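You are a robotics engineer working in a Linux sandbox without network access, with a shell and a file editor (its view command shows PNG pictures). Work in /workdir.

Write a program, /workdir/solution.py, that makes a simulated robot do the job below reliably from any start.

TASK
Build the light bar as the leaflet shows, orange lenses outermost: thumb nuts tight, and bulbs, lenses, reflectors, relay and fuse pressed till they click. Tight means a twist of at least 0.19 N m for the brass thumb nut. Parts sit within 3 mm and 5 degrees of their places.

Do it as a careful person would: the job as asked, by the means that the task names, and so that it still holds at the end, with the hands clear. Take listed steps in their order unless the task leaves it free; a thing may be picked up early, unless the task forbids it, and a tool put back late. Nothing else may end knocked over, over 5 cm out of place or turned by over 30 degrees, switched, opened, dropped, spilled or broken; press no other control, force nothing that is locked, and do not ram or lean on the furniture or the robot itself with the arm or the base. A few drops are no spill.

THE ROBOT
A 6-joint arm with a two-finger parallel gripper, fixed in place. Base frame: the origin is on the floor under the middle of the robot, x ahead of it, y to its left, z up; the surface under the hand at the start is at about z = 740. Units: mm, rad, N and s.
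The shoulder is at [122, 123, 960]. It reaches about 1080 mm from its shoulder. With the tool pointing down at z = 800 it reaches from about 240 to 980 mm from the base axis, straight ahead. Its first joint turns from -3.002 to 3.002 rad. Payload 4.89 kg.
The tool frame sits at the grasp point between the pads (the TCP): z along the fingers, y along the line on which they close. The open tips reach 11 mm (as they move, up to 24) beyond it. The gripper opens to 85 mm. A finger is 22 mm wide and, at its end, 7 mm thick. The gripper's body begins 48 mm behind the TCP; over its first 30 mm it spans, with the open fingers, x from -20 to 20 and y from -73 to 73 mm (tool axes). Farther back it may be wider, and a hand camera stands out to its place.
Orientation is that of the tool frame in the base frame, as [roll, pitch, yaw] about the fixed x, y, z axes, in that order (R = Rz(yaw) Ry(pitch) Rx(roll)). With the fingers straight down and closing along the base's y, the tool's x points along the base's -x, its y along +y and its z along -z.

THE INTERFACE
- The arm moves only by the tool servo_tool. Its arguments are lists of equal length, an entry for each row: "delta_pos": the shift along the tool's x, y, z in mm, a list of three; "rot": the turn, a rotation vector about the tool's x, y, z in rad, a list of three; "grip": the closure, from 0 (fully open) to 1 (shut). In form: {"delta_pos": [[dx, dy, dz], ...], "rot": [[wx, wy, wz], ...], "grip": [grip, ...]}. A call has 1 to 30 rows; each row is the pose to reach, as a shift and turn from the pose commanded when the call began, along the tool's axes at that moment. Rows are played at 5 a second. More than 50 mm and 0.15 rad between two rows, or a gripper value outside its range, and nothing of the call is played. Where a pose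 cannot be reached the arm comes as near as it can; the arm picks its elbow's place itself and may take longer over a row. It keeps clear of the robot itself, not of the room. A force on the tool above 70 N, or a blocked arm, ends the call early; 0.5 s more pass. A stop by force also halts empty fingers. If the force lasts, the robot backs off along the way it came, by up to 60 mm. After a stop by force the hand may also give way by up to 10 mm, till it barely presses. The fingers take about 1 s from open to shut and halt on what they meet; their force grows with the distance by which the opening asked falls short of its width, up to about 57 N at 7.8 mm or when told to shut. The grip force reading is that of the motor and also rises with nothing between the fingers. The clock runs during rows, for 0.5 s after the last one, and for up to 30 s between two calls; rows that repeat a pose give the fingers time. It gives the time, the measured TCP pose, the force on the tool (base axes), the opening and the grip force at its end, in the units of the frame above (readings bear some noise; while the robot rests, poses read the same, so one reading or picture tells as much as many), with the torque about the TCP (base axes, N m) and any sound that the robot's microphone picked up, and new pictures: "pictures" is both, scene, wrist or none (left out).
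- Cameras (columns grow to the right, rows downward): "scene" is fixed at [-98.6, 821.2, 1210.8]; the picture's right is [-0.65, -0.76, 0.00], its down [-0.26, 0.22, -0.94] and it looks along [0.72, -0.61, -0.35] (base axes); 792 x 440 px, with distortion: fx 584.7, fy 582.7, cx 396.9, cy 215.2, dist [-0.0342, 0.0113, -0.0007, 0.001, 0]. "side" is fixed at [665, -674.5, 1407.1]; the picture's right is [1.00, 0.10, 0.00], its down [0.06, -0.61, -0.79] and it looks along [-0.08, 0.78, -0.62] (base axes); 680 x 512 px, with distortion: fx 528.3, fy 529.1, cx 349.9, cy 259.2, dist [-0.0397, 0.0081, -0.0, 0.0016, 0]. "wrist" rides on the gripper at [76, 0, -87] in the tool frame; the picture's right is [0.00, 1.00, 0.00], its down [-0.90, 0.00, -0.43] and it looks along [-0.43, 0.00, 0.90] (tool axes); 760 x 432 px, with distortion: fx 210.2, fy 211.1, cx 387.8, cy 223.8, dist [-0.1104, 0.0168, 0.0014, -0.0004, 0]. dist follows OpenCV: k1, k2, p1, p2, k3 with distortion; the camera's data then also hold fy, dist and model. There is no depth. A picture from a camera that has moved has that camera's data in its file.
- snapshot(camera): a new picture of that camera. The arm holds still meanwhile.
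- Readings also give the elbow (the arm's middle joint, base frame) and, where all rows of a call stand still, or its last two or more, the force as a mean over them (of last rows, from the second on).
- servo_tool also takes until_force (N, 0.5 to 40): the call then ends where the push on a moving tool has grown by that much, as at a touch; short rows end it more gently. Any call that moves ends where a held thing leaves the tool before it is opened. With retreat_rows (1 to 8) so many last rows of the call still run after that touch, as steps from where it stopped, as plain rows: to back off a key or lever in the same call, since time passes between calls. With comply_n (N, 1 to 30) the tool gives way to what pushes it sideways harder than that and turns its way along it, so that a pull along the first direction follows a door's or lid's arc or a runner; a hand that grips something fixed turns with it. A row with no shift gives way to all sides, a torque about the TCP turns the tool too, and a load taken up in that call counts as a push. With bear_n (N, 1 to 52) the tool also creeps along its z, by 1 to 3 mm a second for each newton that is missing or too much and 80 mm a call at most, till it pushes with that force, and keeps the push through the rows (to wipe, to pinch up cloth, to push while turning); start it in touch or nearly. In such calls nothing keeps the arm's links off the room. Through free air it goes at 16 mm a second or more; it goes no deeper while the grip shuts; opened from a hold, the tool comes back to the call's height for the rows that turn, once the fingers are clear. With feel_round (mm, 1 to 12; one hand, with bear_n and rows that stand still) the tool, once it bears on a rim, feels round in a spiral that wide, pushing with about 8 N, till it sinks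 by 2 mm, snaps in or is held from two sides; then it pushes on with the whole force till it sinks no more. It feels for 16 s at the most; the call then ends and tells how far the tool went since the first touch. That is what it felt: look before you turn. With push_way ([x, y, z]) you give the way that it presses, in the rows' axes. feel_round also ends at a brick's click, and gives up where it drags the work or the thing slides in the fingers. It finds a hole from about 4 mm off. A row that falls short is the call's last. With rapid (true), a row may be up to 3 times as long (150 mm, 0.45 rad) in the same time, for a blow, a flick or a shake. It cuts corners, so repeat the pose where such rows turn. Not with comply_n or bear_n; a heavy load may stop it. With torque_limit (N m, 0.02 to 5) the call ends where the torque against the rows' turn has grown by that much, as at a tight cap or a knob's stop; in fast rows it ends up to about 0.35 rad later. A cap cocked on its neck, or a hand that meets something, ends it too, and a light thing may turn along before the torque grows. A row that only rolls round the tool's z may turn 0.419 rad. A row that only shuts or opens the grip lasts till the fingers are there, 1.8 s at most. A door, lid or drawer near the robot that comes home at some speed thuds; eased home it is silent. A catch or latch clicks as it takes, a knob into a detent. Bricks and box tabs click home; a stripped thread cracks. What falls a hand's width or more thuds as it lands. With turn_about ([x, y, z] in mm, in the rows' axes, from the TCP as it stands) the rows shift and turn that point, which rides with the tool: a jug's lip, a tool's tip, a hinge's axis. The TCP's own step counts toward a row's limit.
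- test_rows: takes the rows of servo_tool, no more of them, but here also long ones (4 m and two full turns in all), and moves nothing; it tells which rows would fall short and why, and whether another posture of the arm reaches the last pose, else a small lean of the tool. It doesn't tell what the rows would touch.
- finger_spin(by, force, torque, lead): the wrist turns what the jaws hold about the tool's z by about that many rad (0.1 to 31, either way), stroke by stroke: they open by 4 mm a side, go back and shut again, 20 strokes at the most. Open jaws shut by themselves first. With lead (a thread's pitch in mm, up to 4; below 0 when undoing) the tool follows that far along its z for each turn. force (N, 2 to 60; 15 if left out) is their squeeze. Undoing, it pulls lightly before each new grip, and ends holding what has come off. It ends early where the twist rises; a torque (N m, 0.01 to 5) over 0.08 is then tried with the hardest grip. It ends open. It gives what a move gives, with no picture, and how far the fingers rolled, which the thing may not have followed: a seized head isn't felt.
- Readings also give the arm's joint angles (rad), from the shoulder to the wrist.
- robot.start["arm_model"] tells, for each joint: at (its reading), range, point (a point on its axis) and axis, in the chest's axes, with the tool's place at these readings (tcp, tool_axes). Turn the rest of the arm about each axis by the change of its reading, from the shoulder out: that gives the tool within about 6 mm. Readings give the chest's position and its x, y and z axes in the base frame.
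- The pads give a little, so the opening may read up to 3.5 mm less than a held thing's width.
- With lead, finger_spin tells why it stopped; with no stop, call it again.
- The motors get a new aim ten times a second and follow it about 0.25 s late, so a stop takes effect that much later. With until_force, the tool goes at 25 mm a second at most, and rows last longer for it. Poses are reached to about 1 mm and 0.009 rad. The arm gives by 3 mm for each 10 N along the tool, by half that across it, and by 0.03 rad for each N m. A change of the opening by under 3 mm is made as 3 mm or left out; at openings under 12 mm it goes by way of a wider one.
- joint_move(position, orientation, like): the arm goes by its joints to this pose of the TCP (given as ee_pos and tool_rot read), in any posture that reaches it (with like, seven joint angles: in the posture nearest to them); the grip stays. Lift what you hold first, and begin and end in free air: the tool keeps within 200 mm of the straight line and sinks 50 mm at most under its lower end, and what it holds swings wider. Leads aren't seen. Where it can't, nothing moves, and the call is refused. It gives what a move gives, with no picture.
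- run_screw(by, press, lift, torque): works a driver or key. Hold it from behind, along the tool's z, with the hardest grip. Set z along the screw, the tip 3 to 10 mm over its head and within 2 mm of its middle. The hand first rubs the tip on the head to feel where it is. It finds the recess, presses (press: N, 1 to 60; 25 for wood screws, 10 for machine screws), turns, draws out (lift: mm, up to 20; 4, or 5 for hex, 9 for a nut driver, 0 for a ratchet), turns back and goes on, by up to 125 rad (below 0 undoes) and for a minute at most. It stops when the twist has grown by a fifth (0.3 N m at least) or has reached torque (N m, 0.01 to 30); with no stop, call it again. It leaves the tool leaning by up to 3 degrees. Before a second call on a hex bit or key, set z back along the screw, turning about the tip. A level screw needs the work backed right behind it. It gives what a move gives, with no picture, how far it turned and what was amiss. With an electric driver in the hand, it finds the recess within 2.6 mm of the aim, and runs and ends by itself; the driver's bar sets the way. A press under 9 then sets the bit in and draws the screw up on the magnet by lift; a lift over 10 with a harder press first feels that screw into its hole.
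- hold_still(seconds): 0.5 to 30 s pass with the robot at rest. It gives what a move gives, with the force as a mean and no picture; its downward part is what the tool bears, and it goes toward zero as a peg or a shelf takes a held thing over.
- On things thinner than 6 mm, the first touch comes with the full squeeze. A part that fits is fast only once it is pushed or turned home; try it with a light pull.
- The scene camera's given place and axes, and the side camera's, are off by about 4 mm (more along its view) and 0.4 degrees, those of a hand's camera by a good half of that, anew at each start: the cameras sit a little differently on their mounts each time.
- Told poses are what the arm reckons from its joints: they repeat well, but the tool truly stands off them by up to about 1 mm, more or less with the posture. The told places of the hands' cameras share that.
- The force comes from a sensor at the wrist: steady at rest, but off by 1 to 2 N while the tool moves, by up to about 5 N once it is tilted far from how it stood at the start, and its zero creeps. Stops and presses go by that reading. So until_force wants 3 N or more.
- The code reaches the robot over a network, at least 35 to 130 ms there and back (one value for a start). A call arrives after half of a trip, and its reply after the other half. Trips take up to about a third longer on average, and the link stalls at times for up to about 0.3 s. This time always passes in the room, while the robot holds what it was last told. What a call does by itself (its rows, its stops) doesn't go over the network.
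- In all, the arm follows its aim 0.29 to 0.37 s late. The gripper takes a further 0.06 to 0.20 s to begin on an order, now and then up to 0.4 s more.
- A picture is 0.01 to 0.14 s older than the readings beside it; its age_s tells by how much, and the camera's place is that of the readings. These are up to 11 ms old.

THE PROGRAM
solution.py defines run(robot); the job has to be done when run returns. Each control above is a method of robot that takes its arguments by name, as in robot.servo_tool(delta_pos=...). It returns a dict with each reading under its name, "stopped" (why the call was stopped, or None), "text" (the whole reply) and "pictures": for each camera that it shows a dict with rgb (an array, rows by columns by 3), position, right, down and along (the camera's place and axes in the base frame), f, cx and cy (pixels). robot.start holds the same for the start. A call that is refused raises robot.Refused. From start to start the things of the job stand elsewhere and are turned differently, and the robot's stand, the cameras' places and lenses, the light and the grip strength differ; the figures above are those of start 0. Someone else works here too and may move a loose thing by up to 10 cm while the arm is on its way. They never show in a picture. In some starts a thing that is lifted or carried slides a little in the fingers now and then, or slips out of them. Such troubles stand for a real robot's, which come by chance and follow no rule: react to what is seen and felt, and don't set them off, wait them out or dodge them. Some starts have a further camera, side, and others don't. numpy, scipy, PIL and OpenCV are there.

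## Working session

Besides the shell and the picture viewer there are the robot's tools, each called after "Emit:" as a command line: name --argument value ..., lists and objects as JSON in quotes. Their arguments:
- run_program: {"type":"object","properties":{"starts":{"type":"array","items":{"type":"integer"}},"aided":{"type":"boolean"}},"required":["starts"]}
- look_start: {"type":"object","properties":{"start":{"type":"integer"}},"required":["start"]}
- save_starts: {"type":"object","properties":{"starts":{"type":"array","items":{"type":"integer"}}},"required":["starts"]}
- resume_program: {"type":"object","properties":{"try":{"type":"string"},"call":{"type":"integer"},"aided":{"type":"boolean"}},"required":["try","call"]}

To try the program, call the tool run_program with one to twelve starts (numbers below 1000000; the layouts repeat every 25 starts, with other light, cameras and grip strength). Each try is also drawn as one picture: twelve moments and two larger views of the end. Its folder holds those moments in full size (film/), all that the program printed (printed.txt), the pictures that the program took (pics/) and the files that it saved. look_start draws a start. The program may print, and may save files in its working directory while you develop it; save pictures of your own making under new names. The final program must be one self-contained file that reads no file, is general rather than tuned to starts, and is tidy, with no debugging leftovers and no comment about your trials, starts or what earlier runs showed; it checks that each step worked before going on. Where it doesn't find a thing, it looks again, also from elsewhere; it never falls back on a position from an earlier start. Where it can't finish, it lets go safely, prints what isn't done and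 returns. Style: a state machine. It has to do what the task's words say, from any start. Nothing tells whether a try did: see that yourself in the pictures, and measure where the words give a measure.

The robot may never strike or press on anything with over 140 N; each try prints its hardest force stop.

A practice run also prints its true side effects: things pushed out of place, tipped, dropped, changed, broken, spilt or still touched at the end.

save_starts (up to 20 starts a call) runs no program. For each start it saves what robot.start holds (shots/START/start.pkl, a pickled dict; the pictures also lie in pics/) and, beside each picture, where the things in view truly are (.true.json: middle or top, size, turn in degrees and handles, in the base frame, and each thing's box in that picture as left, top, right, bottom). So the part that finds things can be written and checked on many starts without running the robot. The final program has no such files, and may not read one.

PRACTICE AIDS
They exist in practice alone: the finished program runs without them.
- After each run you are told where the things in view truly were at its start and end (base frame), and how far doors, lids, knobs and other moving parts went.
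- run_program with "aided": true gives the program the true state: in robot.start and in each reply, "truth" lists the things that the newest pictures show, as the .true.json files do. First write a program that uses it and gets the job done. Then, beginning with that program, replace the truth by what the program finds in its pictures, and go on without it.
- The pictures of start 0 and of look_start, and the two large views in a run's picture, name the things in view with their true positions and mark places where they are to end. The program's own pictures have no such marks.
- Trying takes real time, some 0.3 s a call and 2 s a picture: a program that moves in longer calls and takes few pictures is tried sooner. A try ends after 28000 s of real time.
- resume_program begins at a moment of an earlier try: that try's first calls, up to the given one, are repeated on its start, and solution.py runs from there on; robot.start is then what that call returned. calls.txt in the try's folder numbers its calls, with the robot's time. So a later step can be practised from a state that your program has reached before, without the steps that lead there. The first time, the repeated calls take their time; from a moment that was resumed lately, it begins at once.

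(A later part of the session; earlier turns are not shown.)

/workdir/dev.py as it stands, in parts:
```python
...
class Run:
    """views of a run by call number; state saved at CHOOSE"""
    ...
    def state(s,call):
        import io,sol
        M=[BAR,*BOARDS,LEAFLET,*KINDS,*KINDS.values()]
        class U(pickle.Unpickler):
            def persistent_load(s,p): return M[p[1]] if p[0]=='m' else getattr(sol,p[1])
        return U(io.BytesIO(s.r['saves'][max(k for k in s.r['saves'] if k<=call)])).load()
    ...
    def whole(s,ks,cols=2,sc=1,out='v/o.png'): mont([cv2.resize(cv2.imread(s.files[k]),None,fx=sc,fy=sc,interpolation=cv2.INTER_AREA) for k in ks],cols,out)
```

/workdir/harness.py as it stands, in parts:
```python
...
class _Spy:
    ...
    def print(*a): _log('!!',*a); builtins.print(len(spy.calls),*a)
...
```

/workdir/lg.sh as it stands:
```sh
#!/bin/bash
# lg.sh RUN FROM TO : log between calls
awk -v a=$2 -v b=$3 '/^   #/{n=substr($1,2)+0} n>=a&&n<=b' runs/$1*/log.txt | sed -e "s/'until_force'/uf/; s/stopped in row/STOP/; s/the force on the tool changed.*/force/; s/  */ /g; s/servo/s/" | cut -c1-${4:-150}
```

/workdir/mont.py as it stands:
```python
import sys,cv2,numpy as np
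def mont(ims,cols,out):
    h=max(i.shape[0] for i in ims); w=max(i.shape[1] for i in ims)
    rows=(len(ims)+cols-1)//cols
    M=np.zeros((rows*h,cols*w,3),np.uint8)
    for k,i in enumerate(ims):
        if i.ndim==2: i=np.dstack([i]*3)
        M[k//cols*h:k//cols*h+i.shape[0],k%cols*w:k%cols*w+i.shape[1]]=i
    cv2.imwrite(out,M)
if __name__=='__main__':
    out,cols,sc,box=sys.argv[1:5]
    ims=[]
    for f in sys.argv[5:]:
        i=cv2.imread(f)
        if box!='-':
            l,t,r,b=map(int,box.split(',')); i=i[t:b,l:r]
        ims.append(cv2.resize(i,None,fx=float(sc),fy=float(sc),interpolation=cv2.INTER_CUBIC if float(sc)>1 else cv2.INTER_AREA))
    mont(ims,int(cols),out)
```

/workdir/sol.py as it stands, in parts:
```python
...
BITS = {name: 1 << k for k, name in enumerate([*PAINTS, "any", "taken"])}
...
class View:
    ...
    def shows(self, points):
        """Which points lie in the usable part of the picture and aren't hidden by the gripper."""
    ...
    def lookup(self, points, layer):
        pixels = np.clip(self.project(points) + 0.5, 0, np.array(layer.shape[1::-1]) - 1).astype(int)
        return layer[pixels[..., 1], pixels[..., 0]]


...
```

```bash
cd /workdir && cat src/70_arm.py src/80_build.py | head -420
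```

```text
# ---------------------------------------------------------------- moving the arm

class Setback(Exception):
    """A step didn't go as planned."""


class Arm:
    FULL_OPENING = 85.3
    SLACK = np.repeat([0.6, 0.006], 3)  # how far the tool may rest from the commanded pose
    GIVE = 0.35  # mm per N

    def __init__(self, robot, planner):
        self.robot, self.planner, self.mount = robot, planner, Mount()
        self.snaps = 0  # parts heard going home
        self.clicks = 0  # the same, less those heard coming out and those already counted as fitted
        self.note(robot.start)
        self.aim, self.asked_opening, self.tare = self.pose, self.opening, self.force

    def note(self, reply):
        self.reply, self.stopped = reply, reply.get("stopped")
        self.pose = frame(Rotation.from_euler("xyz", reply["tool_rot"]).as_matrix(), reply["ee_pos"])
        self.posture = np.delete(reply["joint angles"], 2)
        self.opening, self.force, self.twist = reply["grip_width"], np.array(reply["wrist_force"]), reply["moment"][2]
        for sound in re.findall("snap|click|pop", str(reply.get("heard"))):
            self.snaps += sound != "pop"
            self.clicks += -1 if sound == "pop" else 1

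    @property
    def push(self):
        """How hard the hand presses down."""
        return self.force[2] - self.tare[2]

    def view(self):
        return View(self.reply["pictures"]["wrist"], self.pose[:3, 3], self.opening, self.mount)

    def play(self, poses, look=False, **options):
        """Goes through the poses, one a row, till it is stopped; `look` takes a picture at the end.
        Rows count from the commanded pose, which isn't told: `aim` keeps track of it."""
        grip = float(np.clip(1 - self.asked_opening / self.FULL_OPENING, 0, 1))
        for first in range(0, len(poses), 30):
            batch, shifts, turns = poses[first:first + 30], [], [np.zeros(3)]
            for row in inverse(self.aim) @ np.array(batch):
                short = rotvec(row)
                turns.append(min(short, short - 2 * np.pi * unit(short), key=lambda way: norm(way - turns[-1])))
                shifts.append(row[:3, 3].tolist())
            picture = "wrist" if look and first + 30 >= len(poses) else "none"
            self.note(self.robot.servo_tool(delta_pos=shifts, rot=np.array(turns[1:]).tolist(),
                                            grip=[grip] * len(batch), pictures=picture, **options))
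            gap = step_between(batch[-1], self.pose)
            self.aim = nudged(batch[-1], gap - 0.85 * np.clip(gap, -self.SLACK, self.SLACK))
            if self.stopped:
                break

    def line(self, *poses, step=46.0):
        rows = [self.aim]
        for pose in poses:
            start, count = rows[-1], rows_between(rows[-1], pose, step)
            rows += [nudged(start, step_between(start, pose) * (k + 1) / count) for k in range(count)]
        return rows[1:]

    def glide(self, *poses, step=46.0, look=False):
        """Moves in straight lines through free air."""
        self.play(self.line(*poses, step=step) + [poses[-1]] * look, look)
        if self.stopped:
            raise Setback(self.stopped.split(";")[0])
        self.tare = self.force
        return self.view() if look else None

    def rise(self, load=NOTHING):
        above = self.planner.raised(self.aim, load)
        if above[2, 3] > self.aim[2, 3] + 3:
            self.glide(above, step=20)

    def route(self, pose, load=NOTHING):
        """Rows that lead to the pose, nearer to the base if the leaflet is in the way; None if there is no way."""
        kinematics = self.planner.kinematics
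        drawn_in = [shift(kinematics.origin + 450 * self.planner.outward(end[:3, 3])) @ frame(end[:3, :3])
                    for end in (self.pose, pose)]
        for stops in ([pose], [*drawn_in, pose], [*map(upright, drawn_in), pose]):
            postures = [self.posture] + [kinematics.solve(stop) for stop in stops]
            if all(posture is not None for posture in postures):
                legs = [self.planner.path(a, b, load) for a, b in zip(postures, postures[1:])]
                if all(legs):
                    return [row for leg in legs for row in leg[1:]]
        return None

    def travel(self, pose, opening, load=NOTHING, look=False):
        """Rises to the safe height and goes to the pose."""
        self.rise(load)
        self.asked_opening, rows = opening, self.route(pose, load)
        if not rows:
            raise Setback("the arm has no clear way")
        return self.glide(*rows, look=look)

    def feel(self, *poses, force=5.0, step=5.0, look=False):
        """Moves slowly in straight lines, and tells whether it touched something on the way."""
        self.play(self.line(*poses, step=step), look, until_force=force)
        return bool(self.stopped)

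    def bear(self, force, poses, **options):
        """Presses straight down while it goes through the poses."""
        self.play(poses, bear_n=force, push_way=(-self.aim[2, :3]).tolist(), **options)

    def press(self, force, seconds):
        """Presses straight down, and gives way to the sideways force that the last push has built up."""
        relief = np.clip(0.5 * self.GIVE * (self.force - self.tare), -2, 2) * [1, 1, 0]
        self.bear(force, [shift(relief * (self.push > 10)) @ self.aim] * round(5 * seconds))

    def ease(self):
        """Takes the push off, by as much as the arm has given under it."""
        for _ in range(4):
            if self.push > 3:
                self.play([shift(Z * self.GIVE * self.push) @ self.aim])

    def open_to(self, opening):
        self.asked_opening = opening
        self.play([self.aim])

    def rolls(self, angle, step=0.41):
        """Rows that turn the last joint to the given reading."""
        change = angle - self.posture[5]
        return [self.aim @ turn(Z, roll) for roll in np.linspace(0, change, int(abs(change) / step) + 2)[1:]]


# ---------------------------------------------------------------- the state machine

class State(Enum):
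    OVERVIEW = auto()
    CALIBRATE = auto()
    SURVEY = auto()
    CHOOSE = auto()
    INSPECT = auto()
    PICK = auto()
    SET_DOWN = auto()
    ALIGN = auto()
    INSERT = auto()
    PRESS = auto()
    PUSH = auto()
    RUN_DOWN = auto()
    TIGHTEN = auto()
    CHECK = auto()
    RECOVER = auto()
    FIND_BAR = auto()
    RESEAT = auto()
    UNCLIP = auto()
    FINISH = auto()
    END = auto()


class Builder:
    """Each state is a method that does its step, checks it and returns the next state."""

    ATTEMPTS = 14  # for each part; also the most setbacks in a row
    STROKE = 2.8  # how far the wrist rolls to either side to turn a nut
    TWIST, LEAST_TWIST = 0.3, 0.24  # N m
    PLUNGE = 110  # N mm: the most that a push times the way left to go may come to

    def __init__(self, robot):
        self.bench, self.jobs = Bench(), leaflet_jobs()
        self.planner = Planner(Kinematics(robot.start), self.bench)
        self.arm = Arm(robot, self.planner)
        self.job = self.part = self.move = self.seat = None
        self.in_hand = None  # the held part's pose in the tool frame
        self.fast = self.bar_in_doubt = False
        self.surveys = self.setbacks = 0
        self.rechecked, self.doubts = [], []  # parts handled since a pop was heard, and pops never cleared up

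    def run(self, state=State.OVERVIEW):
        while state is not State.END:
            try:
                state = getattr(self, state.name.lower())()
            except (Setback, self.arm.robot.Refused) as trouble:
                print(f"{self.job}: {trouble}" if self.job else trouble)
                self.setbacks += 1
                hopeful = self.setbacks < self.ATTEMPTS
                state = State.END if state is State.FINISH else State.RECOVER if hopeful else State.FINISH
        left = [str(job) for job in self.jobs if not job.done] + self.doubts
        print("Not done: " + ", ".join(left) if left else "The light bar is built.")

    # ---- looking round

    def pictures(self, poses):
        """The views from those of the poses that the arm can get to."""
        self.arm.rise()
        views = [self.arm.travel(pose, Arm.FULL_OPENING, look=True)
                 for pose in poses if pose is not None and self.arm.route(pose)]
        if not views:
            raise Setback("the arm can't get to where it would look")
        return views

    def overview(self):
        """Finds the bar, the boards and the leaflet from high up."""
        bench, origin = self.bench, self.planner.kinematics.origin
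        bench.bar, bench.boards = None, []

        def high_pose(azimuth):
            return shift(origin) @ turn(Z, azimuth * DEG) @ shift(620 + 30 * (self.setbacks % 3), 0, 160) @ DOWN

        def find(model, stance, level, centre, half):
            thing = locate(model, shift(Z * TABLE_Z) @ stance, TABLE_Z + level, views,
                           centre + np.outer((-half, half), X + Y), bench.things())
            return thing if thing and thing.likeness > 0.3 else None

        views = []
        for azimuth in (15, 60, -30, 105, -75):
            views += self.pictures([high_pose(azimuth)])
            bar = find(BAR, np.eye(4), BAR_TOP - 1, self.arm.pose[:3, 3], 400)
            if bar and bar.likeness > 0.6:
                break
        else:
            raise Setback("the bar isn't to be seen")
        views += self.pictures(high_pose(heading(bar.middle - origin) / DEG + change) for change in (30, 0, -30))
        bench.bar = find(BAR, np.eye(4), BAR_TOP - 1, bar.middle, 40) or bar
        calibrate(self.arm.mount, bench.bar, views)
        balance(self.arm.mount, bench.bar, views)
        for _ in BOARDS:
            bench.boards += filter(None, [find(BOARDS[0], np.eye(4), BOARD_TOP, bar.middle, 450)])
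        behind = bar.middle + 250 * self.planner.outward(bar.middle)
        bench.leaflet = find(LEAFLET, LEAFLET_STANCE, 0, behind, 220)
        if len(bench.boards) < 2 or not bench.leaflet:
            raise Setback("the boards or the leaflet aren't to be seen")
        return State.CALIBRATE

    def calibrate(self):
        """Looks at the bar from all sides to learn its exact place and that of the camera on the hand."""
        bar, poses = self.bench.bar, []
        way = self.planner.outward(bar.middle)
        for yaw, height, lean in ((-2.3, 100, 0 * X), (-1.4, 90, X), (-0.5, 170, 0 * X), (0, 70, -Y), (0, 70, 0 * X),
                                  (1.0, 90, -X), (2.0, 120, 0 * X)):
            choices = (self.planner.raised(shift(bar.middle - back * way + height * Z) @ turn(Z, heading(way))
                                           @ turn(lean, 0.45) @ turn(Z, yaw) @ DOWN) for back in (25, 60, 100))
            poses.append(next((pose for pose in choices if self.planner.effort(pose) < np.inf), None))
        views = self.pictures(poses)
        calibrate(self.arm.mount, bar, views)
        balance(self.arm.mount, bar, views)
        if min(likeness(Thing(BAR, bar.pose), [view], (), SLIDING, (2,)) for view in views) < FAIR:
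            self.arm.mount.pose = Mount.STATED
            raise Setback("the hand camera couldn't be calibrated")
        return State.SURVEY

    def survey(self):
        """Looks the bench over for loose parts; after the first time farther out, and from other places."""
        bench = self.bench
        middle = np.mean([board.middle for board in bench.boards], axis=0)
        way = unit(np.cross(bench.boards[0].middle - bench.boards[1].middle, Z))
        way *= np.sign(way @ self.planner.outward(middle))
        if self.surveys:
            change = 30 * (-1) ** self.surveys
            lanes = {along + change: np.array([-270, -150, -30, 90]) - change for along in range(600, -601, -120)}
        else:
            lanes = {along: (80, -40, -160) if abs(along) > 300 else (-20, -160)
                     for along in (480, 350, 220, 75, -75, -220, -350, -480)}
        eyes = [middle + ahead * way + along * np.cross(Z, way) + 190 * Z
                for k, (along, lane) in enumerate(lanes.items(), 1) for ahead in lane[::(-1) ** k]]
        views = self.pictures(self.planner.viewpoint(eye, way, 0) for eye in eyes)
        self.surveys += 1
        bench.review(views, middle, np.inf)
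        for model in PLATES:
            bench.find_plates(model, sum(job.kind.model is model and not job.done for job in self.jobs), views)
        bench.find_cloth(views)
        bench.refit_boards(views)
        return State.CHOOSE

    def find_bar(self):
        """Finds the bar anew, with what is fitted to it."""
        bench = self.bench
        views = self.pictures(self.planner.close_ups(bench.bar.middle, 210))
        known = Thing(BAR, bench.bar.pose)
        known.likeness = likeness(known, views, (), SLIDING)
        found = locate(BAR, shift(Z * bench.level), bench.level + BAR_TOP - 1, views,
                       known.middle + np.outer((-130, 130), X + Y), ())
        bar = found if found and found.likeness > known.likeness else known
        bar.pose = bar.pose @ turn(Z, np.pi * (bar.pose[:3, 0] @ known.pose[:3, 0] < 0))
        fitted = [Thing(thing.model, bar.pose @ inverse(bench.bar.pose) @ thing.pose) for thing in bench.fitted]
        if likeness(bar, views, fitted, SLIDING, (8, 6, 4, 3, 2)) < 0.4:
            raise Setback("the bar isn't to be seen")
        bench.move_bar(bar.pose)
        self.bar_in_doubt = False
        return State.CHOOSE

    # ---- fetching a part

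    def choose(self):
        self.job = job = next((job for job in self.jobs if not job.done), None)
        if self.bar_in_doubt:
            return State.FIND_BAR
        if self.arm.clicks < 0:
            return State.RESEAT
        self.rechecked.clear()
        if not job or job.attempts >= self.ATTEMPTS:
            return State.FINISH
        job.attempts += 1
        parts = [thing for thing in self.bench.loose if thing.model is job.kind.model]
        if not parts:
            job.attempts += 2
            return State.SURVEY
        if self.part not in parts:
            self.part = min(parts, key=lambda part: norm(part.middle - self.bench.seat(job)[:3, 3]))
        return State.INSPECT

    def inspect(self):
        """Takes a close look at the part and what lies round it, and plans the next move."""
        part, centre = self.part, self.part.middle
        swivel = (0.5, 0, -0.5)[self.job.attempts % 3]
        views = self.pictures(self.planner.close_ups(centre, 90 + 0.7 * part.model.radius, swivel))
        self.bench.review(views, centre, 40)
        if part not in self.bench.loose and part.model in PLATES:
            self.bench.find_plate_near(part.model, centre, views)
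        if part not in self.bench.loose or part.model is not self.job.kind.model or norm(part.middle - centre) > 25:
            return State.CHOOSE
        self.part, self.move = self.planner.next_move(part, self.job)
        if not self.move and self.bench.felt:
            self.bench.felt.clear()
            self.part, self.move = self.planner.next_move(part, self.job)
        if not self.move:
            self.bench.loose.remove(part)
            raise Setback("no grip reaches the part")
        return State.PICK

    def pick(self):
        arm, part, move = self.arm, self.part, self.move
        tool = shift(-move.drag) @ move.pose @ move.grip
        view = arm.travel(self.planner.raised(drawn_back(tool)), move.opening, look=True)
        seen = Thing(part.model, part.pose)
        if likeness(seen, [view], self.bench.neighbours(part), leeway(1, 1, 0.1, 1e-3, 1e-3, 1e-3), (3, 2)) < 0.3:
            raise Setback("the part is no longer where it was seen")
        offset = shift(seen.middle - part.middle)
        if arm.feel(offset @ drawn_back(tool), offset @ tool):
            if arm.pose[2, 3] > tool[2, 3] + 2.5:
                self.bench.felt.append(apply(arm.pose, hand_corners(arm.opening)[:8]))
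                raise Setback("the fingers met something on their way down")
            arm.play([shift(Z) @ arm.aim])
        if norm(move.drag) > 2:
            arm.open_to(move.width + 6)
            arm.feel(shift(move.drag) @ arm.aim, force=8)
        in_hand = inverse(arm.pose) @ offset @ move.pose
        arm.open_to(0)
        if not -4 < arm.opening - move.width < 2 + 25 * abs(move.skew):
            arm.open_to(move.opening)
            raise Setback("the fingers missed the part")
        self.bench.felt.clear()
        self.in_hand = shift(Y * (inverse(move.grip) - in_hand)[1, 3]) @ in_hand
        if not move.final:
            return State.UNCLIP if part in self.bench.fitted else State.SET_DOWN
        self.seat = shift(-self.job.kind.drop * Z) @ move.target
        if self.job.kind.is_started(part.pose, self.seat):
            self.seat[:2, 3] = seen.pose[:2, 3]
            return State.INSERT
        return State.ALIGN

    def holds_part(self):
        return self.arm.opening > max(self.move.width - 6, 2)

    def carry(self, target):
        """Brings the held part over the target and returns the view from there. Where the arm can, it keeps the
        part low, so that it wouldn't bounce or roll far if it slipped."""
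        arm, start, tool = self.arm, self.arm.aim, target @ self.move.grip
        load = apply(self.in_hand, self.part.model.cloud[::3])
        rows = self.planner.low_path(start, tool, self.part, load, arm.opening)
        held_back = arm.feel(rows[0] if rows else shift(14 * Z) @ start, force=40) or arm.push < -8
        if not self.holds_part():
            raise Setback("the part has slipped out")
        if held_back:
            arm.play(arm.line(start, step=3))
            self.let_go()
            self.bar_in_doubt = True
            raise Setback("the part is stuck")
        if rows:
            return arm.glide(*rows[1:], step=22, look=True)
        return arm.travel(self.planner.raised(tool, load), 0, load, look=True)

    def see_held(self, view):
        if not self.holds_part():
            raise Setback("the part has slipped out")
        held = find_in_hand(self.part.model, self.in_hand, self.move.skew, view)
        self.in_hand = inverse(view.tool) @ held.pose
        return held

    def let_go(self):
        self.arm.ease()
        self.part.pose, self.in_hand = self.arm.pose @ self.in_hand, None
        self.arm.open_to(self.move.width + Planner.RELEASE)

    def set_down(self):
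        arm, move = self.arm, self.move
        self.see_held(self.carry(move.target))
        tool = move.target @ inverse(self.in_hand)
        if self.planner.effort(tool) == np.inf:
            tool = move.target @ move.grip
        if not arm.feel(shift(3 * Z) @ tool):
            arm.feel(shift(-1.5 * Z) @ tool, force=3, step=1)
        elif arm.pose[2, 3] > tool[2, 3] + 8 and move.target is not move.pose:
            raise Setback("something lies where the part was to be put down")
        self.let_go()
        arm.glide(drawn_back(arm.aim), step=10)
        return State.CHOOSE

    # ---- fitting it

    def see_seat(self, view, held):
        """Finds the seat in the view; this also makes up for where the arm errs in this posture."""
        bench, host = self.bench, self.job.host
        bar = Thing(BAR, bench.bar.pose)
        if likeness(bar, [view], [held, *bench.fitted], leeway(2, 2, 0.02, 1e-5, 1e-5, 0.005), (5, 4, 3, 2)) < 0.35:
            self.bar_in_doubt = True
            raise Setback("the bar is no longer where it was seen")
        bench.move_bar(shift(Z * (bench.level - bar.pose[2, 3])) @ bar.pose)
        if host:
            others = [held, *[thing for thing in bench.fitted if thing is not host.part]]
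            likeness(host.part, [view], others, leeway(1, 1, 0.01, 1e-5, 1e-5, 0.005), (3, 2))
        seat = bench.seat(self.job)
        self.seat = min(twins(held.model, seat, True), key=lambda twin: angle_between(twin[:3, 0], held.pose[:3, 0]))
        if held.model in ROUND:
            self.seat[:3, :3] = (swing(held.pose[:3, 2], Z) @ held.pose)[:3, :3]

    def over_seat(self, height):
        return shift(height * Z) @ self.seat @ inverse(self.in_hand)

    def height(self):
        return (self.arm.pose @ self.in_hand)[2, 3] - self.seat[2, 3]
```

```bash
cd /workdir && cat dev.py | head -70; ./lg.sh 036_start115 10 34 200
```

```text
from sol import *
import pickle,glob,json,time,sys
from mont import mont
np.set_printoptions(precision=2,suppress=True,linewidth=170)
def load(s,mount=None):
    f=sorted(glob.glob(f'runs/00[5-7]_start{s}/log.pkl'))[0] if isinstance(s,int) else f'runs/{s}/log.pkl'
    L=pickle.load(open(f,'rb')); m=mount or Mount(); V=[]
    for l in L:
        p=dict(l['pic'])
        if p['rgb'].ndim<3: p['rgb']=cv2.imdecode(p['rgb'],1)
        v=View(p,l['pose'][:3,3] if 'pose' in l else l['p'],l['w'],m); v.tag=l['tag']; v.truth=l.get('truth'); v.told=p['position']; V.append(v)
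    return V
def bgr(a): return np.ascontiguousarray(np.clip(a,0,255).astype(np.uint8)[...,::-1])
def table_frame(V):
    g=[np.array(t['centre']) for t in V[0].truth if 'gasket' in t['name']]
    u=unit(g[0]-g[1]); return frame(np.column_stack([np.cross(u,Z),u,Z]),[*((g[0]+g[1])/2)[:2],740])
def mosaic(V,F,xs,ys,z):
    P=apply(F,np.stack(np.broadcast_arrays(xs[:,None],ys[None],z),-1))
    best=np.full(P.shape[:2],1e9); im=np.zeros(P.shape)
    for v in V:
        d=np.where(v.shows(P),norm(P-v.eye),1e10); m=d<best; best[m]=d[m]; im[m]=v.sample(v.project(P))[m]
    return im
def draw(things,v,X,half,size=300,flip=True,dots=True):
    u,w=v.project(np.array(X,float)); h=half*v.focal[0]/norm(np.array(X)-v.eye)
    s=size/(2*h); M=np.array([[s,0,size/2-s*u],[0,s,size/2-s*w]])
    im=cv2.warpAffine(v.rgb,M,(size,size),flags=cv2.INTER_CUBIC); im=bgr(im*min(2.2,120/im.mean()))
    for t in things:
        tr=Tracing(t,v,[o for o in things if o is not t])
        for p in v.project(apply(t.pose,t.model.points[tr.index])):
            cv2.circle(im,tuple(np.round((M@[*p,1])*16).astype(int)),12,(0,255,0),-1,cv2.LINE_AA,4)
    return np.ascontiguousarray(im[::-1,::-1]) if flip else im
def truepose(t,model):
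    return shift(t['centre'])@turn(Z,t['yaw']*DEG)@shift(-model.middle)
def measure(sets,sel,names):
    """sets: (thing,views,others); sel(P,ways)->mask; names: dict name-> fn(P)->displacement field"""
    A=[];b=[];W=[]
    for th,V,O in sets:
        for t in trace(th,V,O):
            t.match(th.pose,3); P=th.model.points[t.index]; m=sel(P,th.model.ways[t.index])
            if m.sum()==0: continue
            g=t.slope[m]@th.pose[:3,:3]
            A.append(np.column_stack([(f(P[m])*g).sum(1) for f in names.values()])); b.append(t.offset[m]); W.append(t.weight[m]*(1+t.offset[m]**2))
    A=np.vstack(A);b=np.concatenate(b);W=np.concatenate(W); x=np.zeros(A.shape[1])
    for sg in (2,1,.5,.4,.4,.4):
        w=W/(1+((A@x-b)/sg)**2); x=np.linalg.solve((A.T*w)@A+np.eye(len(x))*.1,(A.T*w)@b)
    return ' '.join(f'{k}{v:+.2f}' for k,v in zip(names,x))+f'  n={len(b)} res={np.median(np.abs(A@x-b)):.2f}'
def ring(sets,z,at=(0,0),rad=1e3,rin=0,round_=False):
    c=np.array([*at,0]); sel=lambda P,w:(np.abs(P[:,2]-z)<.01)&(norm(P[:,:2]-at)<rad)&(norm(P[:,:2]-at)>rin)&(np.abs(w[:,2])<.01)
    n={'dx':lambda P:X,'dy':lambda P:Y,'dz':lambda P:Z}
    P=sets[0][0].model.points; P=P[sel(P,sets[0][0].model.ways)]; h=np.abs(P-c).max(0)
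    if round_: n['dD']=lambda P:unit((P-c)*[1,1,0])/2
    else: n['dX']=lambda P:(P-c)*X/h[0]/2; n['dY']=lambda P:(P-c)*Y/h[1]/2
    print('ring z',z,at,2*h[:2],measure(sets,sel,n))
def loadc(s):
    V=load(s); m,b=pickle.load(open('mounts_ba.pkl','rb'))[s if isinstance(s,int) else int(s.split('start')[1])]; V[0].mount.pose=m
    return V,Thing(BAR,b)
def rest(model,R,xy,z):
    P=R@shift(-model.middle); return shift(*xy,z-apply(P,model.corners)[:,2].min())@P
def brute(model,views,xy,z,Rs,yaws,others=()):
    out=[]
    for R in Rs:
        for y in yaws:
            th=Thing(model,rest(model,turn(Z,y*DEG)@R,xy,z)); sc=fit(th,views,others,LEVEL,(8,6,4,3,2)); out.append((sc,th))
    out.sort(key=lambda o:-o[0]); th=out[0][1]; sc=fit(th,views,others); print([round(o[0],2) for o in out[:4]],round(sc,2),th.middle,th.pose[:3,2],th.pose[:3,0]); return th
def shape_fit(build,par,sets,its=(3,3,2,2,2),sig=2.0):
    """sets: [thing,views,others,stiffness]"""
    par=dict(par); p0=np.array(list(par.values()),float); keys=list(par)
    for reach in its:
        M=build(**par); D=[]
        for k in keys:
 #10 t33 s10P [637.7, 254.1, 852.7] F[-1.2, 0.8, 0.4] Mz0.02 w85.2 g0.1 
 #11 t36 s10P [637.8, 254.4, 882.6] F[-0.4, 0.4, -0.5] Mz-0.01 w85.2 g0.0 
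 like bar 1.62 d[-0.03 -0.04 0. ] r[ 0. -0. -0.01]
 like bar 1.56 d[ 0.11 -0.08 -0. ] r[-0. 0. 0.02]
 like bar 1.39 d[-0.09 -0.03 0. ] r[ 0. 0. -0.03]
 like bar 1.13 d[-0.03 0.05 0.01] r[-0. -0. 0.06]
 like bar 1.19 d[-0.15 0.03 0. ] r[ 0. 0. -0.02]
 like bar 1.49 d[ 0.13 0.02 -0. ] r[ 0. 0. -0.01]
 like bar 1.51 d[ 0.02 -0.02 -0. ] r[ 0. -0. -0.01]
 bar [658.92 264.61 740.27] mount [ 75.51 0.02 -83.34]
SURVEY @11 real47
 #12 t41 s19P [569.0, 746.9, 853.4] F[0.2, -0.1, -0.3] Mz0.01 w85.2 g0.1 
 #13 t42 s4P [641.3, 682.8, 853.1] F[0.0, 0.2, 0.0] Mz0.0 w85.2 g0.0 
 #14 t44 s3P [701.4, 627.8, 853.4] F[0.1, 0.2, 0.0] Mz-0.01 w85.2 g0.1 
 #15 t45 s3P [763.7, 575.8, 853.3] F[0.0, 0.6, 0.1] Mz0.0 w85.2 g0.1 
 #16 t46 s3P [688.0, 616.3, 853.4] F[0.5, 0.1, -0.3] Mz0.0 w85.2 g0.1 
 #17 t48 s4P [568.0, 617.7, 853.5] F[0.4, 0.1, -0.2] Mz0.0 w85.2 g0.1 
 #18 t50 s4P [567.3, 487.7, 852.7] F[-0.4, 0.6, 0.2] Mz0.0 w85.2 g0.1 
 #19 t52 s5P [707.2, 485.9, 853.1] F[-0.4, 0.0, -0.4] Mz0.0 w85.2 g0.0 
 #20 t53 s5P [706.1, 341.1, 853.5] F[-0.2, 0.4, 0.0] Mz0.01 w85.2 g0.0 
 #21 t55 s5P [566.0, 342.2, 853.3] F[0.4, 0.5, 0.1] Mz0.01 w85.2 g0.0 
 #22 t57 s5P [565.6, 191.9, 853.4] F[0.4, 0.6, -0.1] Mz0.0 w85.2 g0.1 
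 #23 t59 s5P [706.3, 191.6, 853.1] F[-0.4, 0.2, 0.2] Mz-0.01 w85.2 g0.2 
 #24 t61 s5P [705.2, 46.7, 853.2] F[0.0, 0.5, 0.2] Mz0.0 w85.2 g0.1 
 #25 t62 s5P [565.4, 47.5, 853.1] F[0.5, 0.3, -0.1] Mz-0.01 w85.2 g0.1 
 #26 t64 s4P [565.0, -82.8, 853.1] F[0.0, 0.4, 0.4] Mz-0.01 w85.2 g0.1 
 #27 t66 s4P [685.0, -82.8, 852.7] F[-0.2, 0.4, 0.1] Mz0.0 w85.2 g0.0 
 #28 t67 s4P [804.4, -83.4, 853.5] F[-0.2, 0.0, 0.1] Mz0.0 w85.2 g0.0 
 #29 t70 s4P [805.1, -213.1, 853.5] F[-0.1, 0.5, -0.3] Mz-0.01 w85.2 g0.0 
 #30 t72 s4P [684.3, -213.4, 853.3] F[0.5, 0.2, 0.2] Mz0.0 w85.2 g0.0 
 #31 t74 s4P [564.8, -213.3, 853.1] F[0.1, 0.2, 0.2] Mz-0.01 w85.2 g0.1 
 [('red le', 1.2), ('reflec', 1.1), ('red le', 1.3), ('reflec', 1.3), ('orange', 1.4), ('orange', 1.1), ('relay', 0.5), ('bulb', 1.2), ('thumb ', 1.1), ('thumb ', 1.2), ('bulb', 1.1), ('fuse', 1.2), (
INSPECT left gasket @31 real273
 #32 t111 s30 [732.1, 597.4, 989.9] F[0.9, -1.0, 1.6] Mz0.09 w85.2 g0.1 
 #33 t114 s9P [787.9, 736.0, 872.3] F[1.0, -0.6, 1.3] Mz0.08 w85.2 g0.0 
 #34 t115 s4P [781.1, 618.4, 850.4] F[0.6, -0.1, 1.0] Mz0.01 w85.2 g0.1 
```

```bash
cd /workdir && OMP_NUM_THREADS=1 python -c "
from dev import *
R=Run('036_start115')
R.whole([274,275,276,277,278,279,280,281,282,283,284,286])
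"
```

```text
(no output)
```

View /workdir/v/o.png

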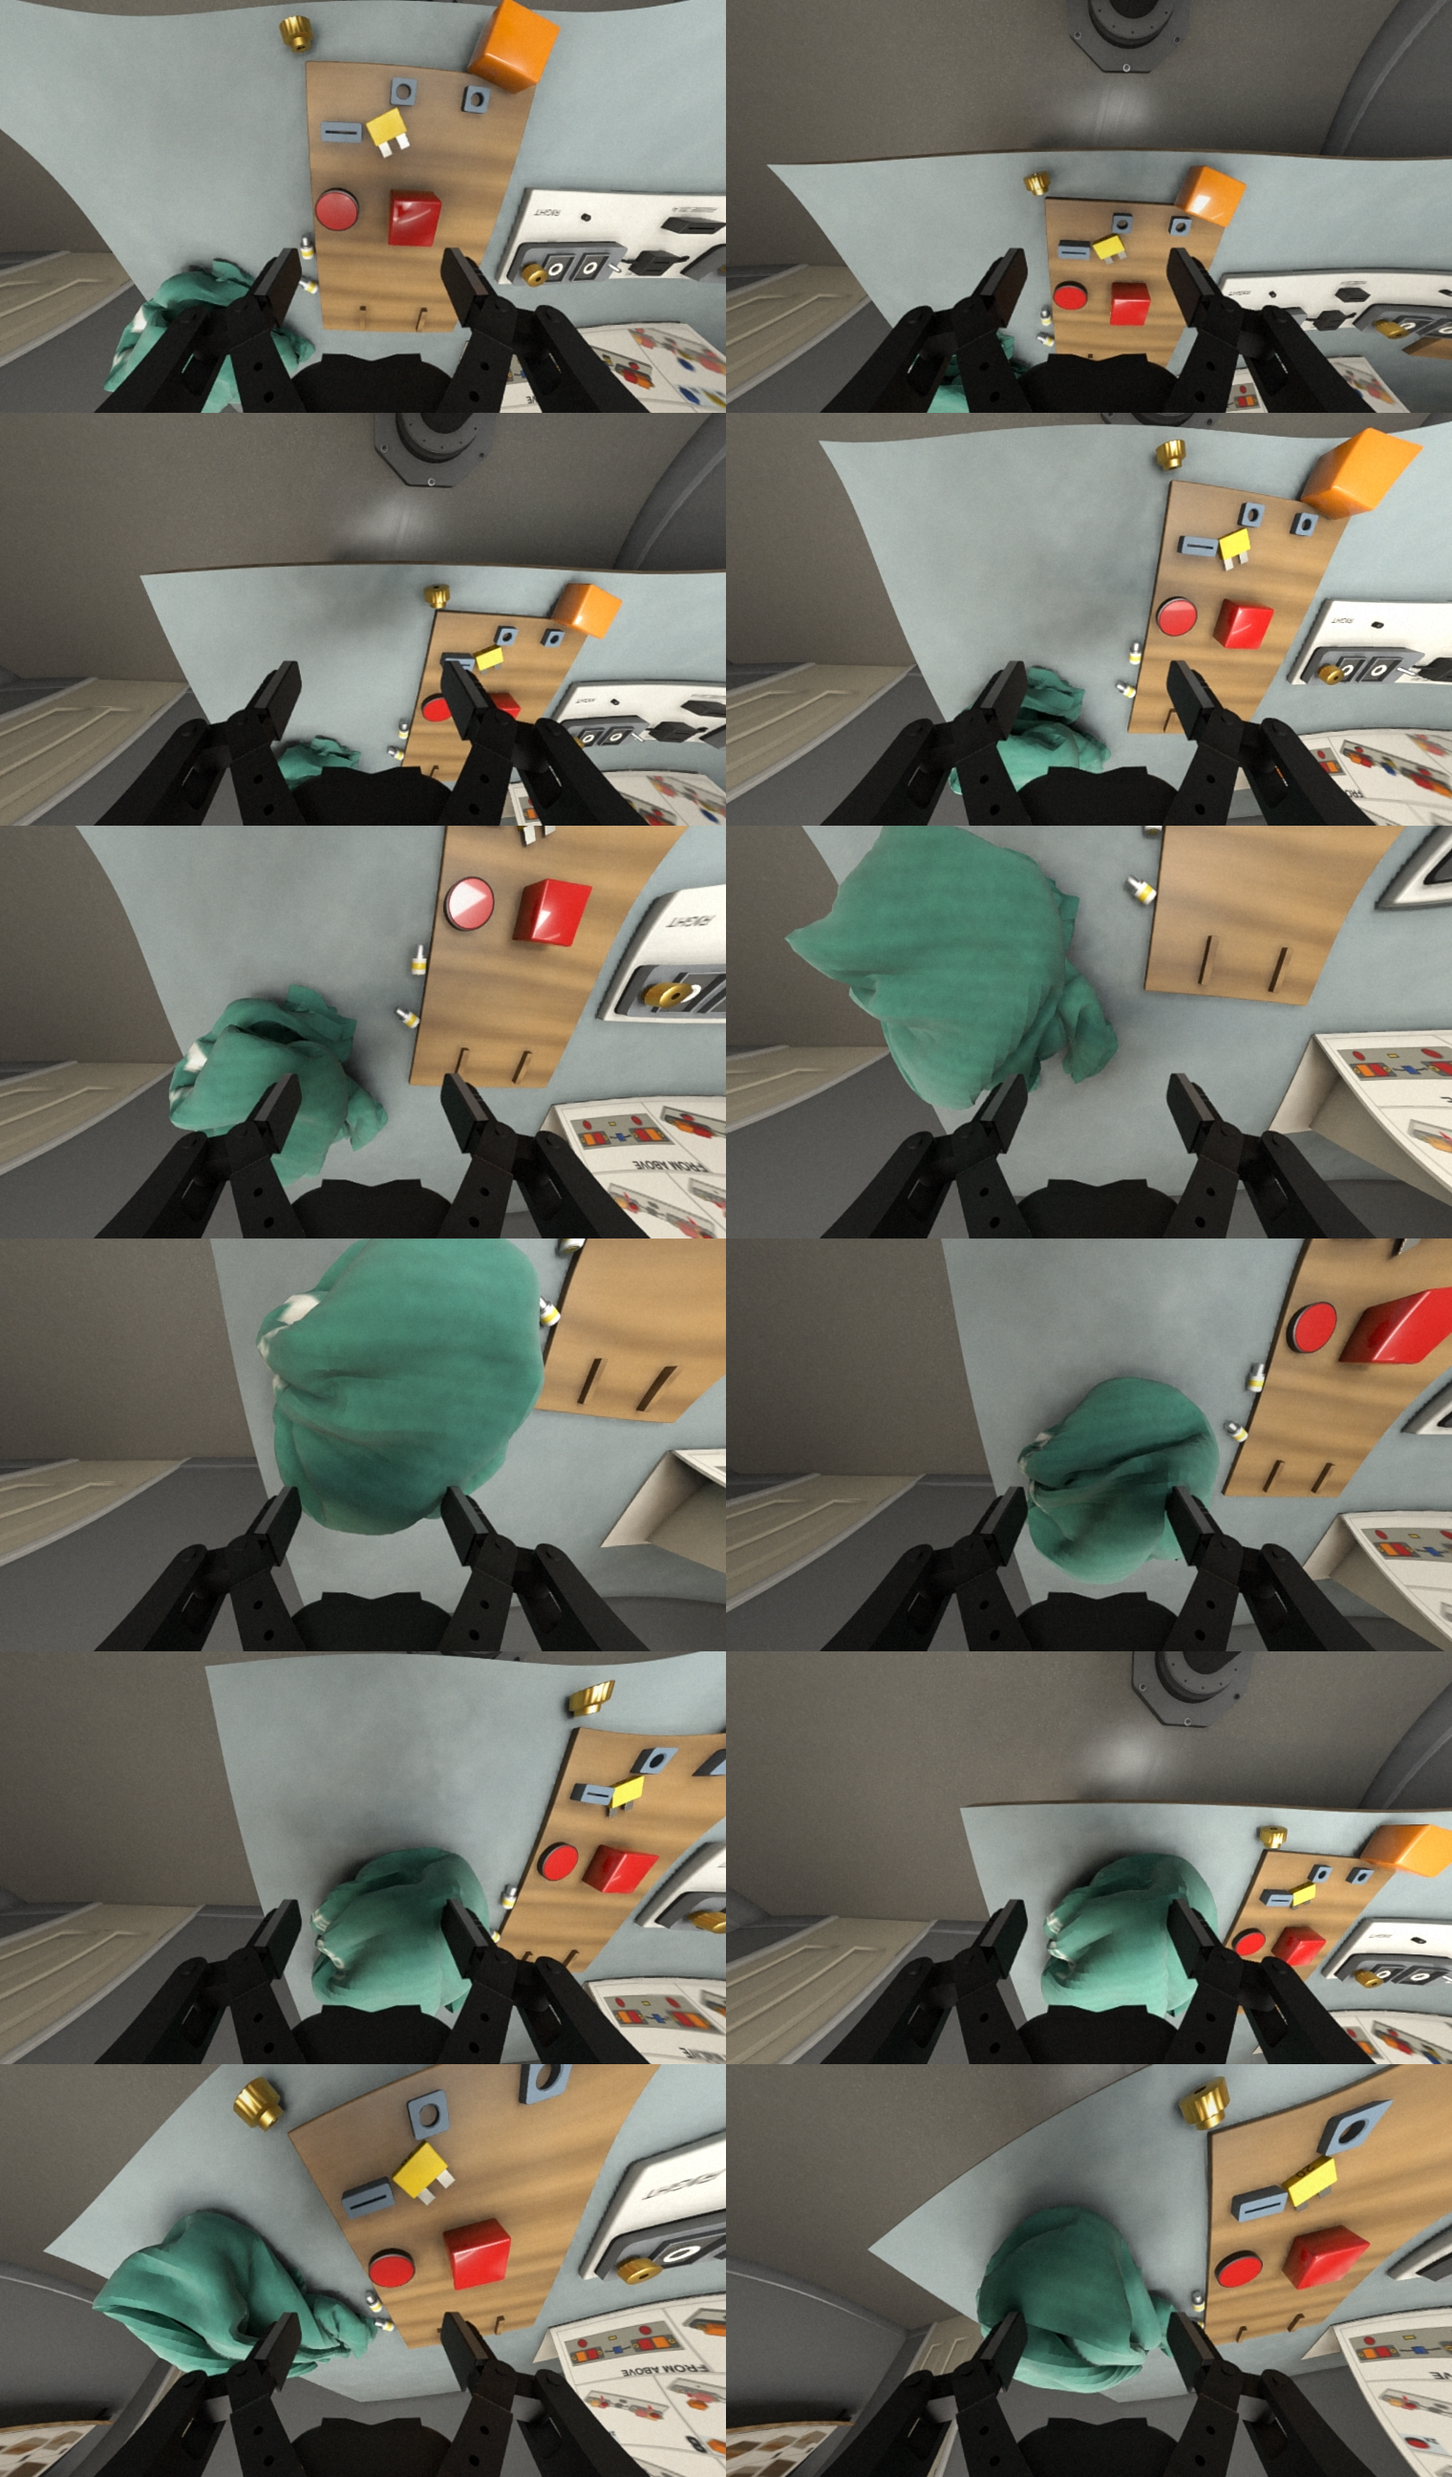

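```bash
cd /workdir && sed -n 70,140p dev.py; cat src/20_view.py | sed -n 1,112p
```

```text
        for k in keys:
            for e in (1e-3,-1e-3):
                M2=build(**{**par,k:par[k]+e})
                if M2.points.shape==M.points.shape and np.abs(M2.points-M.points).max()<.01: D.append((M2.points-M.points)/e); break
            else: D.append(0*M.points)
        D=np.array(D); H=np.eye(len(keys))/sig**2; g=-H@(np.array(list(par.values()))-p0); sc=[]
        for th,V,O,K in sets:
            th.model=M; sc.append(fit(th,V,O,K,(reach,2)))
            T=[t.match(th.pose,reach) for t in trace(th,V,O)]
            if not T: continue
            A=np.vstack([np.hstack([np.einsum('nk,pnk->np',t.slope@th.pose[:3,:3],D[:,t.index]),t.rows(th.middle)]) for t in T]); b=np.concatenate([t.offset for t in T]); w=np.concatenate([t.weight for t in T])
            n=len(keys); N=(A.T*w)@A; r=(A.T*w)@b; N[n:,n:]+=K; Ni=np.linalg.inv(N[n:,n:])
            H+=N[:n,:n]-N[:n,n:]@Ni@N[n:,:n]; g+=r[:n]-N[:n,n:]@Ni@r[n:]
        d=np.linalg.solve(H,g)
        for k,x in zip(keys,d): par[k]+=x*1.3
        print(round(np.mean(sc),3),end=' ')
    sd=np.sqrt(np.diag(np.linalg.inv(H)))
    print(' '.join(f'{k}={v:.2f}({s:.2f})' for (k,v),s in zip(par.items(),sd))); M=build(**par)
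    for s in sets: s[0].model=M
    return M
NAMES={GASKET:'gasket',BACK:'back',NUT:'nut',BULB:'bulb',RED_LENS:'red lens',ORANGE_LENS:'orange lens',REFLECTOR:'reflector',RELAY:'relay',FUSE:'fuse'}
def judge(found,truth):
    out=[]
    for M,n in ((NUT,4),(BULB,4),(RED_LENS,2),(ORANGE_LENS,2),(REFLECTOR,2),(RELAY,1),(FUSE,1)):
        f=[t for t in found if t.model is M]
        e=[min([norm(t.middle-q['centre']) for t in f]+[99]) for q in truth if NAMES[M] in q['name']]
        out.append(f"{NAMES[M][:4]}{'' if len(f)==n else '!!'+str(len(f))} {min([t.likeness for t in f]+[1]):.2f}"+(f' e{max(e):.1f}' if e and max(e)>2 else ''))
    return ' | '.join(out)
INV={v:k for k,v in NAMES.items()}
def world(s):
    w=pickle.load(open(f'v/world{s}.pkl','rb')); b=Bench(); b.bar=Thing(BAR,shift(w['bar'][:3,3])@turn(Z,heading(w['bar'][:3,0]))); b.boards=[Thing(BOARDS[i],shift(0,0,b.level-740)@p) for i,p in w['boards']]; b.leaflet=Thing(LEAFLET,w['leaflet'])
    b.loose=[Thing(INV[n],p) for n,p in w['parts']]
    return b,Planner(Kinematics(pickle.load(open(f'shots/{s}/start.pkl','rb'))),b)
def lean(p): return int(round(angle_between(p[:3,2],-Z)/DEG*(1 if p[2,0]>-.02 else -1)))
class Run:
    """views of a run by call number; state saved at CHOOSE"""
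    def __init__(s,name):
        import io
        s.dir=sorted(glob.glob(f'runs/{name}*'))[0]; s.r=pickle.load(open(s.dir+'/rec.pkl','rb')); s.calls=s.r['calls']
        F=sorted(glob.glob(s.dir+'/pics/*_wrist.png'),key=lambda f:int(f.split('/')[-1].split('_')[0]))
        K=[i+1 for i,c in enumerate(s.calls) if 'wrist' in c[2]['pictures']]; s.files=dict(zip(K,F[-len(K):])); s.mount=s.state(max(s.r['saves']))[2] if s.r['saves'] else Mount()
    def state(s,call):
        import io,sol
        M=[BAR,*BOARDS,LEAFLET,*KINDS,*KINDS.values()]
        class U(pickle.Unpickler):
            def persistent_load(s,p): return M[p[1]] if p[0]=='m' else getattr(sol,p[1])
        return U(io.BytesIO(s.r['saves'][max(k for k in s.r['saves'] if k<=call)])).load()
    def __getitem__(s,k):
        q=s.calls[k-1][2]; p=dict(q['pictures']['wrist'],rgb=cv2.imread(s.files[k])[...,::-1]); return View(p,np.array(q['ee_pos']),q['grip_width'],s.mount)
    def crops(s,ks,X,half,things=(),size=300,cols=4,out='v/o.png'): mont([draw(list(things),s[k],X,half,size) for k in ks],cols,out)
    def whole(s,ks,cols=2,sc=1,out='v/o.png'): mont([cv2.resize(cv2.imread(s.files[k]),None,fx=sc,fy=sc,interpolation=cv2.INTER_AREA) for k in ks],cols,out)
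# ---------------------------------------------------------------- pictures

PAINTS = {  # ranges of hue, saturation and value
    "red": [(-12, 14, 0.3, 1, 0.14, 2)],
    "orange": [(17, 32, 0.57, 1, 0.22, 2), (15, 24, 0.3, 1, 0.4, 2), (17, 44, 0.5, 1, 0.9, 2)],
    "brass": [(34, 72, 0.2, 1, 0.18, 2), (31, 34, 0.65, 1, 0.18, 2)],
    "yellow": [(44, 72, 0.27, 1, 0.18, 2)],
    "green": [(130, 175, 0.22, 1, 0.1, 2)],
    "blue": [(205, 245, 0.36, 1, 0.12, 2)],
    "wood": [(21, 36, 0.16, 0.6, 0.15, 2)],
    "white": [(-30, 330, 0, 0.06, 0.35, 2), (0, 90, 0, 0.2, 0.35, 2)],
    "grey": [(-30, 330, 0, 0.12, 0.24, 2), (190, 240, 0, 0.36, 0.15, 2)],
    "steel": [(-30, 330, 0, 0.22, 0.15, 2)],
    "black": [(-30, 330, 0, 0.25, 0, 0.33), (-30, 330, 0, 1, 0, 0.15)]}
BITS = {name: 1 << k for k, name in enumerate([*PAINTS, "any", "taken"])}


def finger_tip(opening):
    """How far the finger tips stand beyond the TCP: they swing forward on their links as they shut."""
    return np.sqrt(57.5 ** 2 - (opening / 2 - 5.5) ** 2) - 33.0


class Mount:
    """The hand camera's pose in the tool frame and the colour that it gives to white, till they are calibrated."""

    STATED = frame(np.column_stack([Y, unit(np.array([-0.9, 0, -0.43])), unit(np.array([-0.43, 0, 0.9]))]),
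                   (76, 0, -87))

    def __init__(self):
        self.pose, self.white = self.STATED, np.array([1.04, 1.0, 0.96])


class View:
    """One picture of the hand camera, with the tool's pose and the fingers' opening at that moment."""

    def __init__(self, picture, position, opening, mount):
        axes = np.column_stack([picture["right"], picture["down"], picture["along"]])
        self.tool = frame(Rotation.from_matrix(axes @ Mount.STATED[:3, :3].T).as_matrix(), position)
        self.opening, self.mount = opening, mount
        self.focal = np.array([picture["f"], picture.get("fy", picture["f"])])
        self.middle = np.array([picture["cx"], picture["cy"]]) - 0.5
        self.dist = np.array(picture.get("dist", np.zeros(5)), float)
        self.rgb = cv2.GaussianBlur(np.asarray(picture["rgb"], np.float32), (0, 0), 0.6)

    @property
    def camera(self):
        return self.tool @ self.mount.pose

    @property
    def eye(self):
        return self.camera[:3, 3]

    @cached_property
    def paints(self):
        """The BITS of the paints that each pixel may show; glare may show any."""
        balanced = self.rgb / np.float32(255 * self.mount.white)
        hue, saturation, value = cv2.split(cv2.cvtColor(balanced, cv2.COLOR_RGB2HSV))
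        hsv = cv2.merge([(hue + 30) % 360 - 30, saturation, value])
        bits = (self.rgb.min(-1) > 205) * np.uint16(BITS["any"])
        for name, shades in PAINTS.items():
            for ranges in shades:
                bits |= (cv2.inRange(hsv, ranges[::2], ranges[1::2]) > 0) * np.uint16(BITS[name])
        return bits

    def ray(self, pixel):
        seen = ((np.array(pixel) - self.middle) / self.focal).reshape(1, 1, 2)
        straight = cv2.undistortPointsIter(seen, np.eye(3), self.dist, None, None, (cv2.TERM_CRITERIA_COUNT, 20, 0))
        return self.camera[:3, :3] @ unit(np.append(straight, 1))

    def project(self, points):
        local = apply(inverse(self.camera), points)
        depth = np.maximum(local[..., 2], 1 + 0.15 * (np.abs(local[..., 0]) + np.abs(local[..., 1])))
        x, y = local[..., 0] / depth, local[..., 1] / depth
        k1, k2, p1, p2, k3 = self.dist
        r2 = x * x + y * y
        radial = 1 + r2 * (k1 + r2 * (k2 + r2 * k3))
        bent = [x * radial + 2 * p1 * x * y + p2 * (r2 + 2 * x * x),
                y * radial + p1 * (r2 + 2 * y * y) + 2 * p2 * x * y]
        return np.stack(bent, axis=-1) * self.focal + self.middle

    def shows(self, points):
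        """Which points lie in the usable part of the picture and aren't hidden by the gripper."""
        local = apply(inverse(self.camera), points)
        pixel = self.project(points)
        inside = (local[..., 2] > 0.55 * norm(local[..., :2])) & np.all(
            (pixel > 5) & (pixel < np.array(self.rgb.shape[1::-1]) - 6), axis=-1)
        eye = self.mount.pose[:3, 3]
        ray = apply(inverse(self.tool), points) - eye
        half, tip = self.opening / 2, finger_tip(self.opening)
        for plane in (-12, -4, 4, 12):
            share = (plane - eye[0]) / np.minimum(ray[..., 0], -1e-6)
            out, back = np.abs(eye[1] + share * ray[..., 1]) - half, tip - eye[2] - share * ray[..., 2]
            finger = (back > -2) & (out > -2) & (out < 11 + 3 * np.maximum(back - 22, 0))
            inside &= ~((share < 1) & (finger | (back > 52)))
        return inside

    def sample(self, pixels, layer=None):
        grid = pixels.reshape(len(pixels), -1, 2).astype(np.float32)
        layer = self.rgb if layer is None else layer
        values = cv2.remap(layer, grid, None, cv2.INTER_LINEAR, borderMode=cv2.BORDER_REPLICATE)
        return values.reshape(pixels.shape[:-1] + layer.shape[2:])

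    def lookup(self, points, layer):
        pixels = np.clip(self.project(points) + 0.5, 0, np.array(layer.shape[1::-1]) - 1).astype(int)
        return layer[pixels[..., 1], pixels[..., 0]]


def nearest(views, point, count=4):
    """The views that show a point from the shortest distance."""
    return sorted((view for view in views if view.shows(point)), key=lambda view: norm(view.eye - point))[:count]
```

```bash
cd /workdir && cat > t20.py <<'E'
from dev import *
def hull(views,mid,top=260):
    low, high = mid - (750, 750, 15), mid + (750, 750, top)
    grid = np.mgrid[tuple(slice(a, b, 9) for a, b in zip(low, high))].reshape(3, -1).T
    green, shown = np.zeros((2, len(grid)))
    for view in views:
        inside = view.shows(grid)
        shown += inside
        green += inside & (view.lookup(grid, cv2.dilate(view.paints & BITS["green"], np.ones((7, 7)))) > 0)
    return grid[(green > 1) & (green > 0.85 * shown)]
for name in sys.argv[1:]:
    R=Run(name); b=R.state(31)[0] if 0 else None
    import re
    log=open(f'runs/{name}/log.txt').read()
    cal=int(re.search(r'CALIBRATE\s+@(\d+)',log).group(1)); sur=int(re.search(r'SURVEY\s+@(\d+)',log).group(1)); ins=int(re.search(r'INSPECT.*@(\d+)',log).group(1))
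    mid=R.state(ins)[0].bar.middle
    for tag,ks in (('over',range(1,cal+1)),('o+cal',range(1,sur+1)),('survey',range(sur+1,ins+1)),('all',range(1,ins+1))):
        t=time.time(); c=hull([R[k] for k in ks],mid)
        print(name,tag,len(c),*( (c.min(0),c.max(0),np.percentile(c[:,2],[90,99])) if len(c) else ()),round(time.time()-t,1))
E
OMP_NUM_THREADS=1 python t20.py 036_start115
```

```text
036_start115 over 10448 [ 655.92 -485.39  746.77] [ 961.92 -125.39 1016.77] [908.77 980.77] 0.8
036_start115 o+cal 10438 [ 655.92 -485.39  746.77] [ 961.92 -125.39 1016.77] [908.77 980.77] 2.2
036_start115 survey 3806 [ 655.92 -485.39  746.77] [ 925.92 -215.39  872.77] [818.77 854.77] 3.8
036_start115 all 8727 [ 655.92 -485.39  746.77] [ 961.92 -125.39 1016.77] [917.77 989.77] 5.9
```

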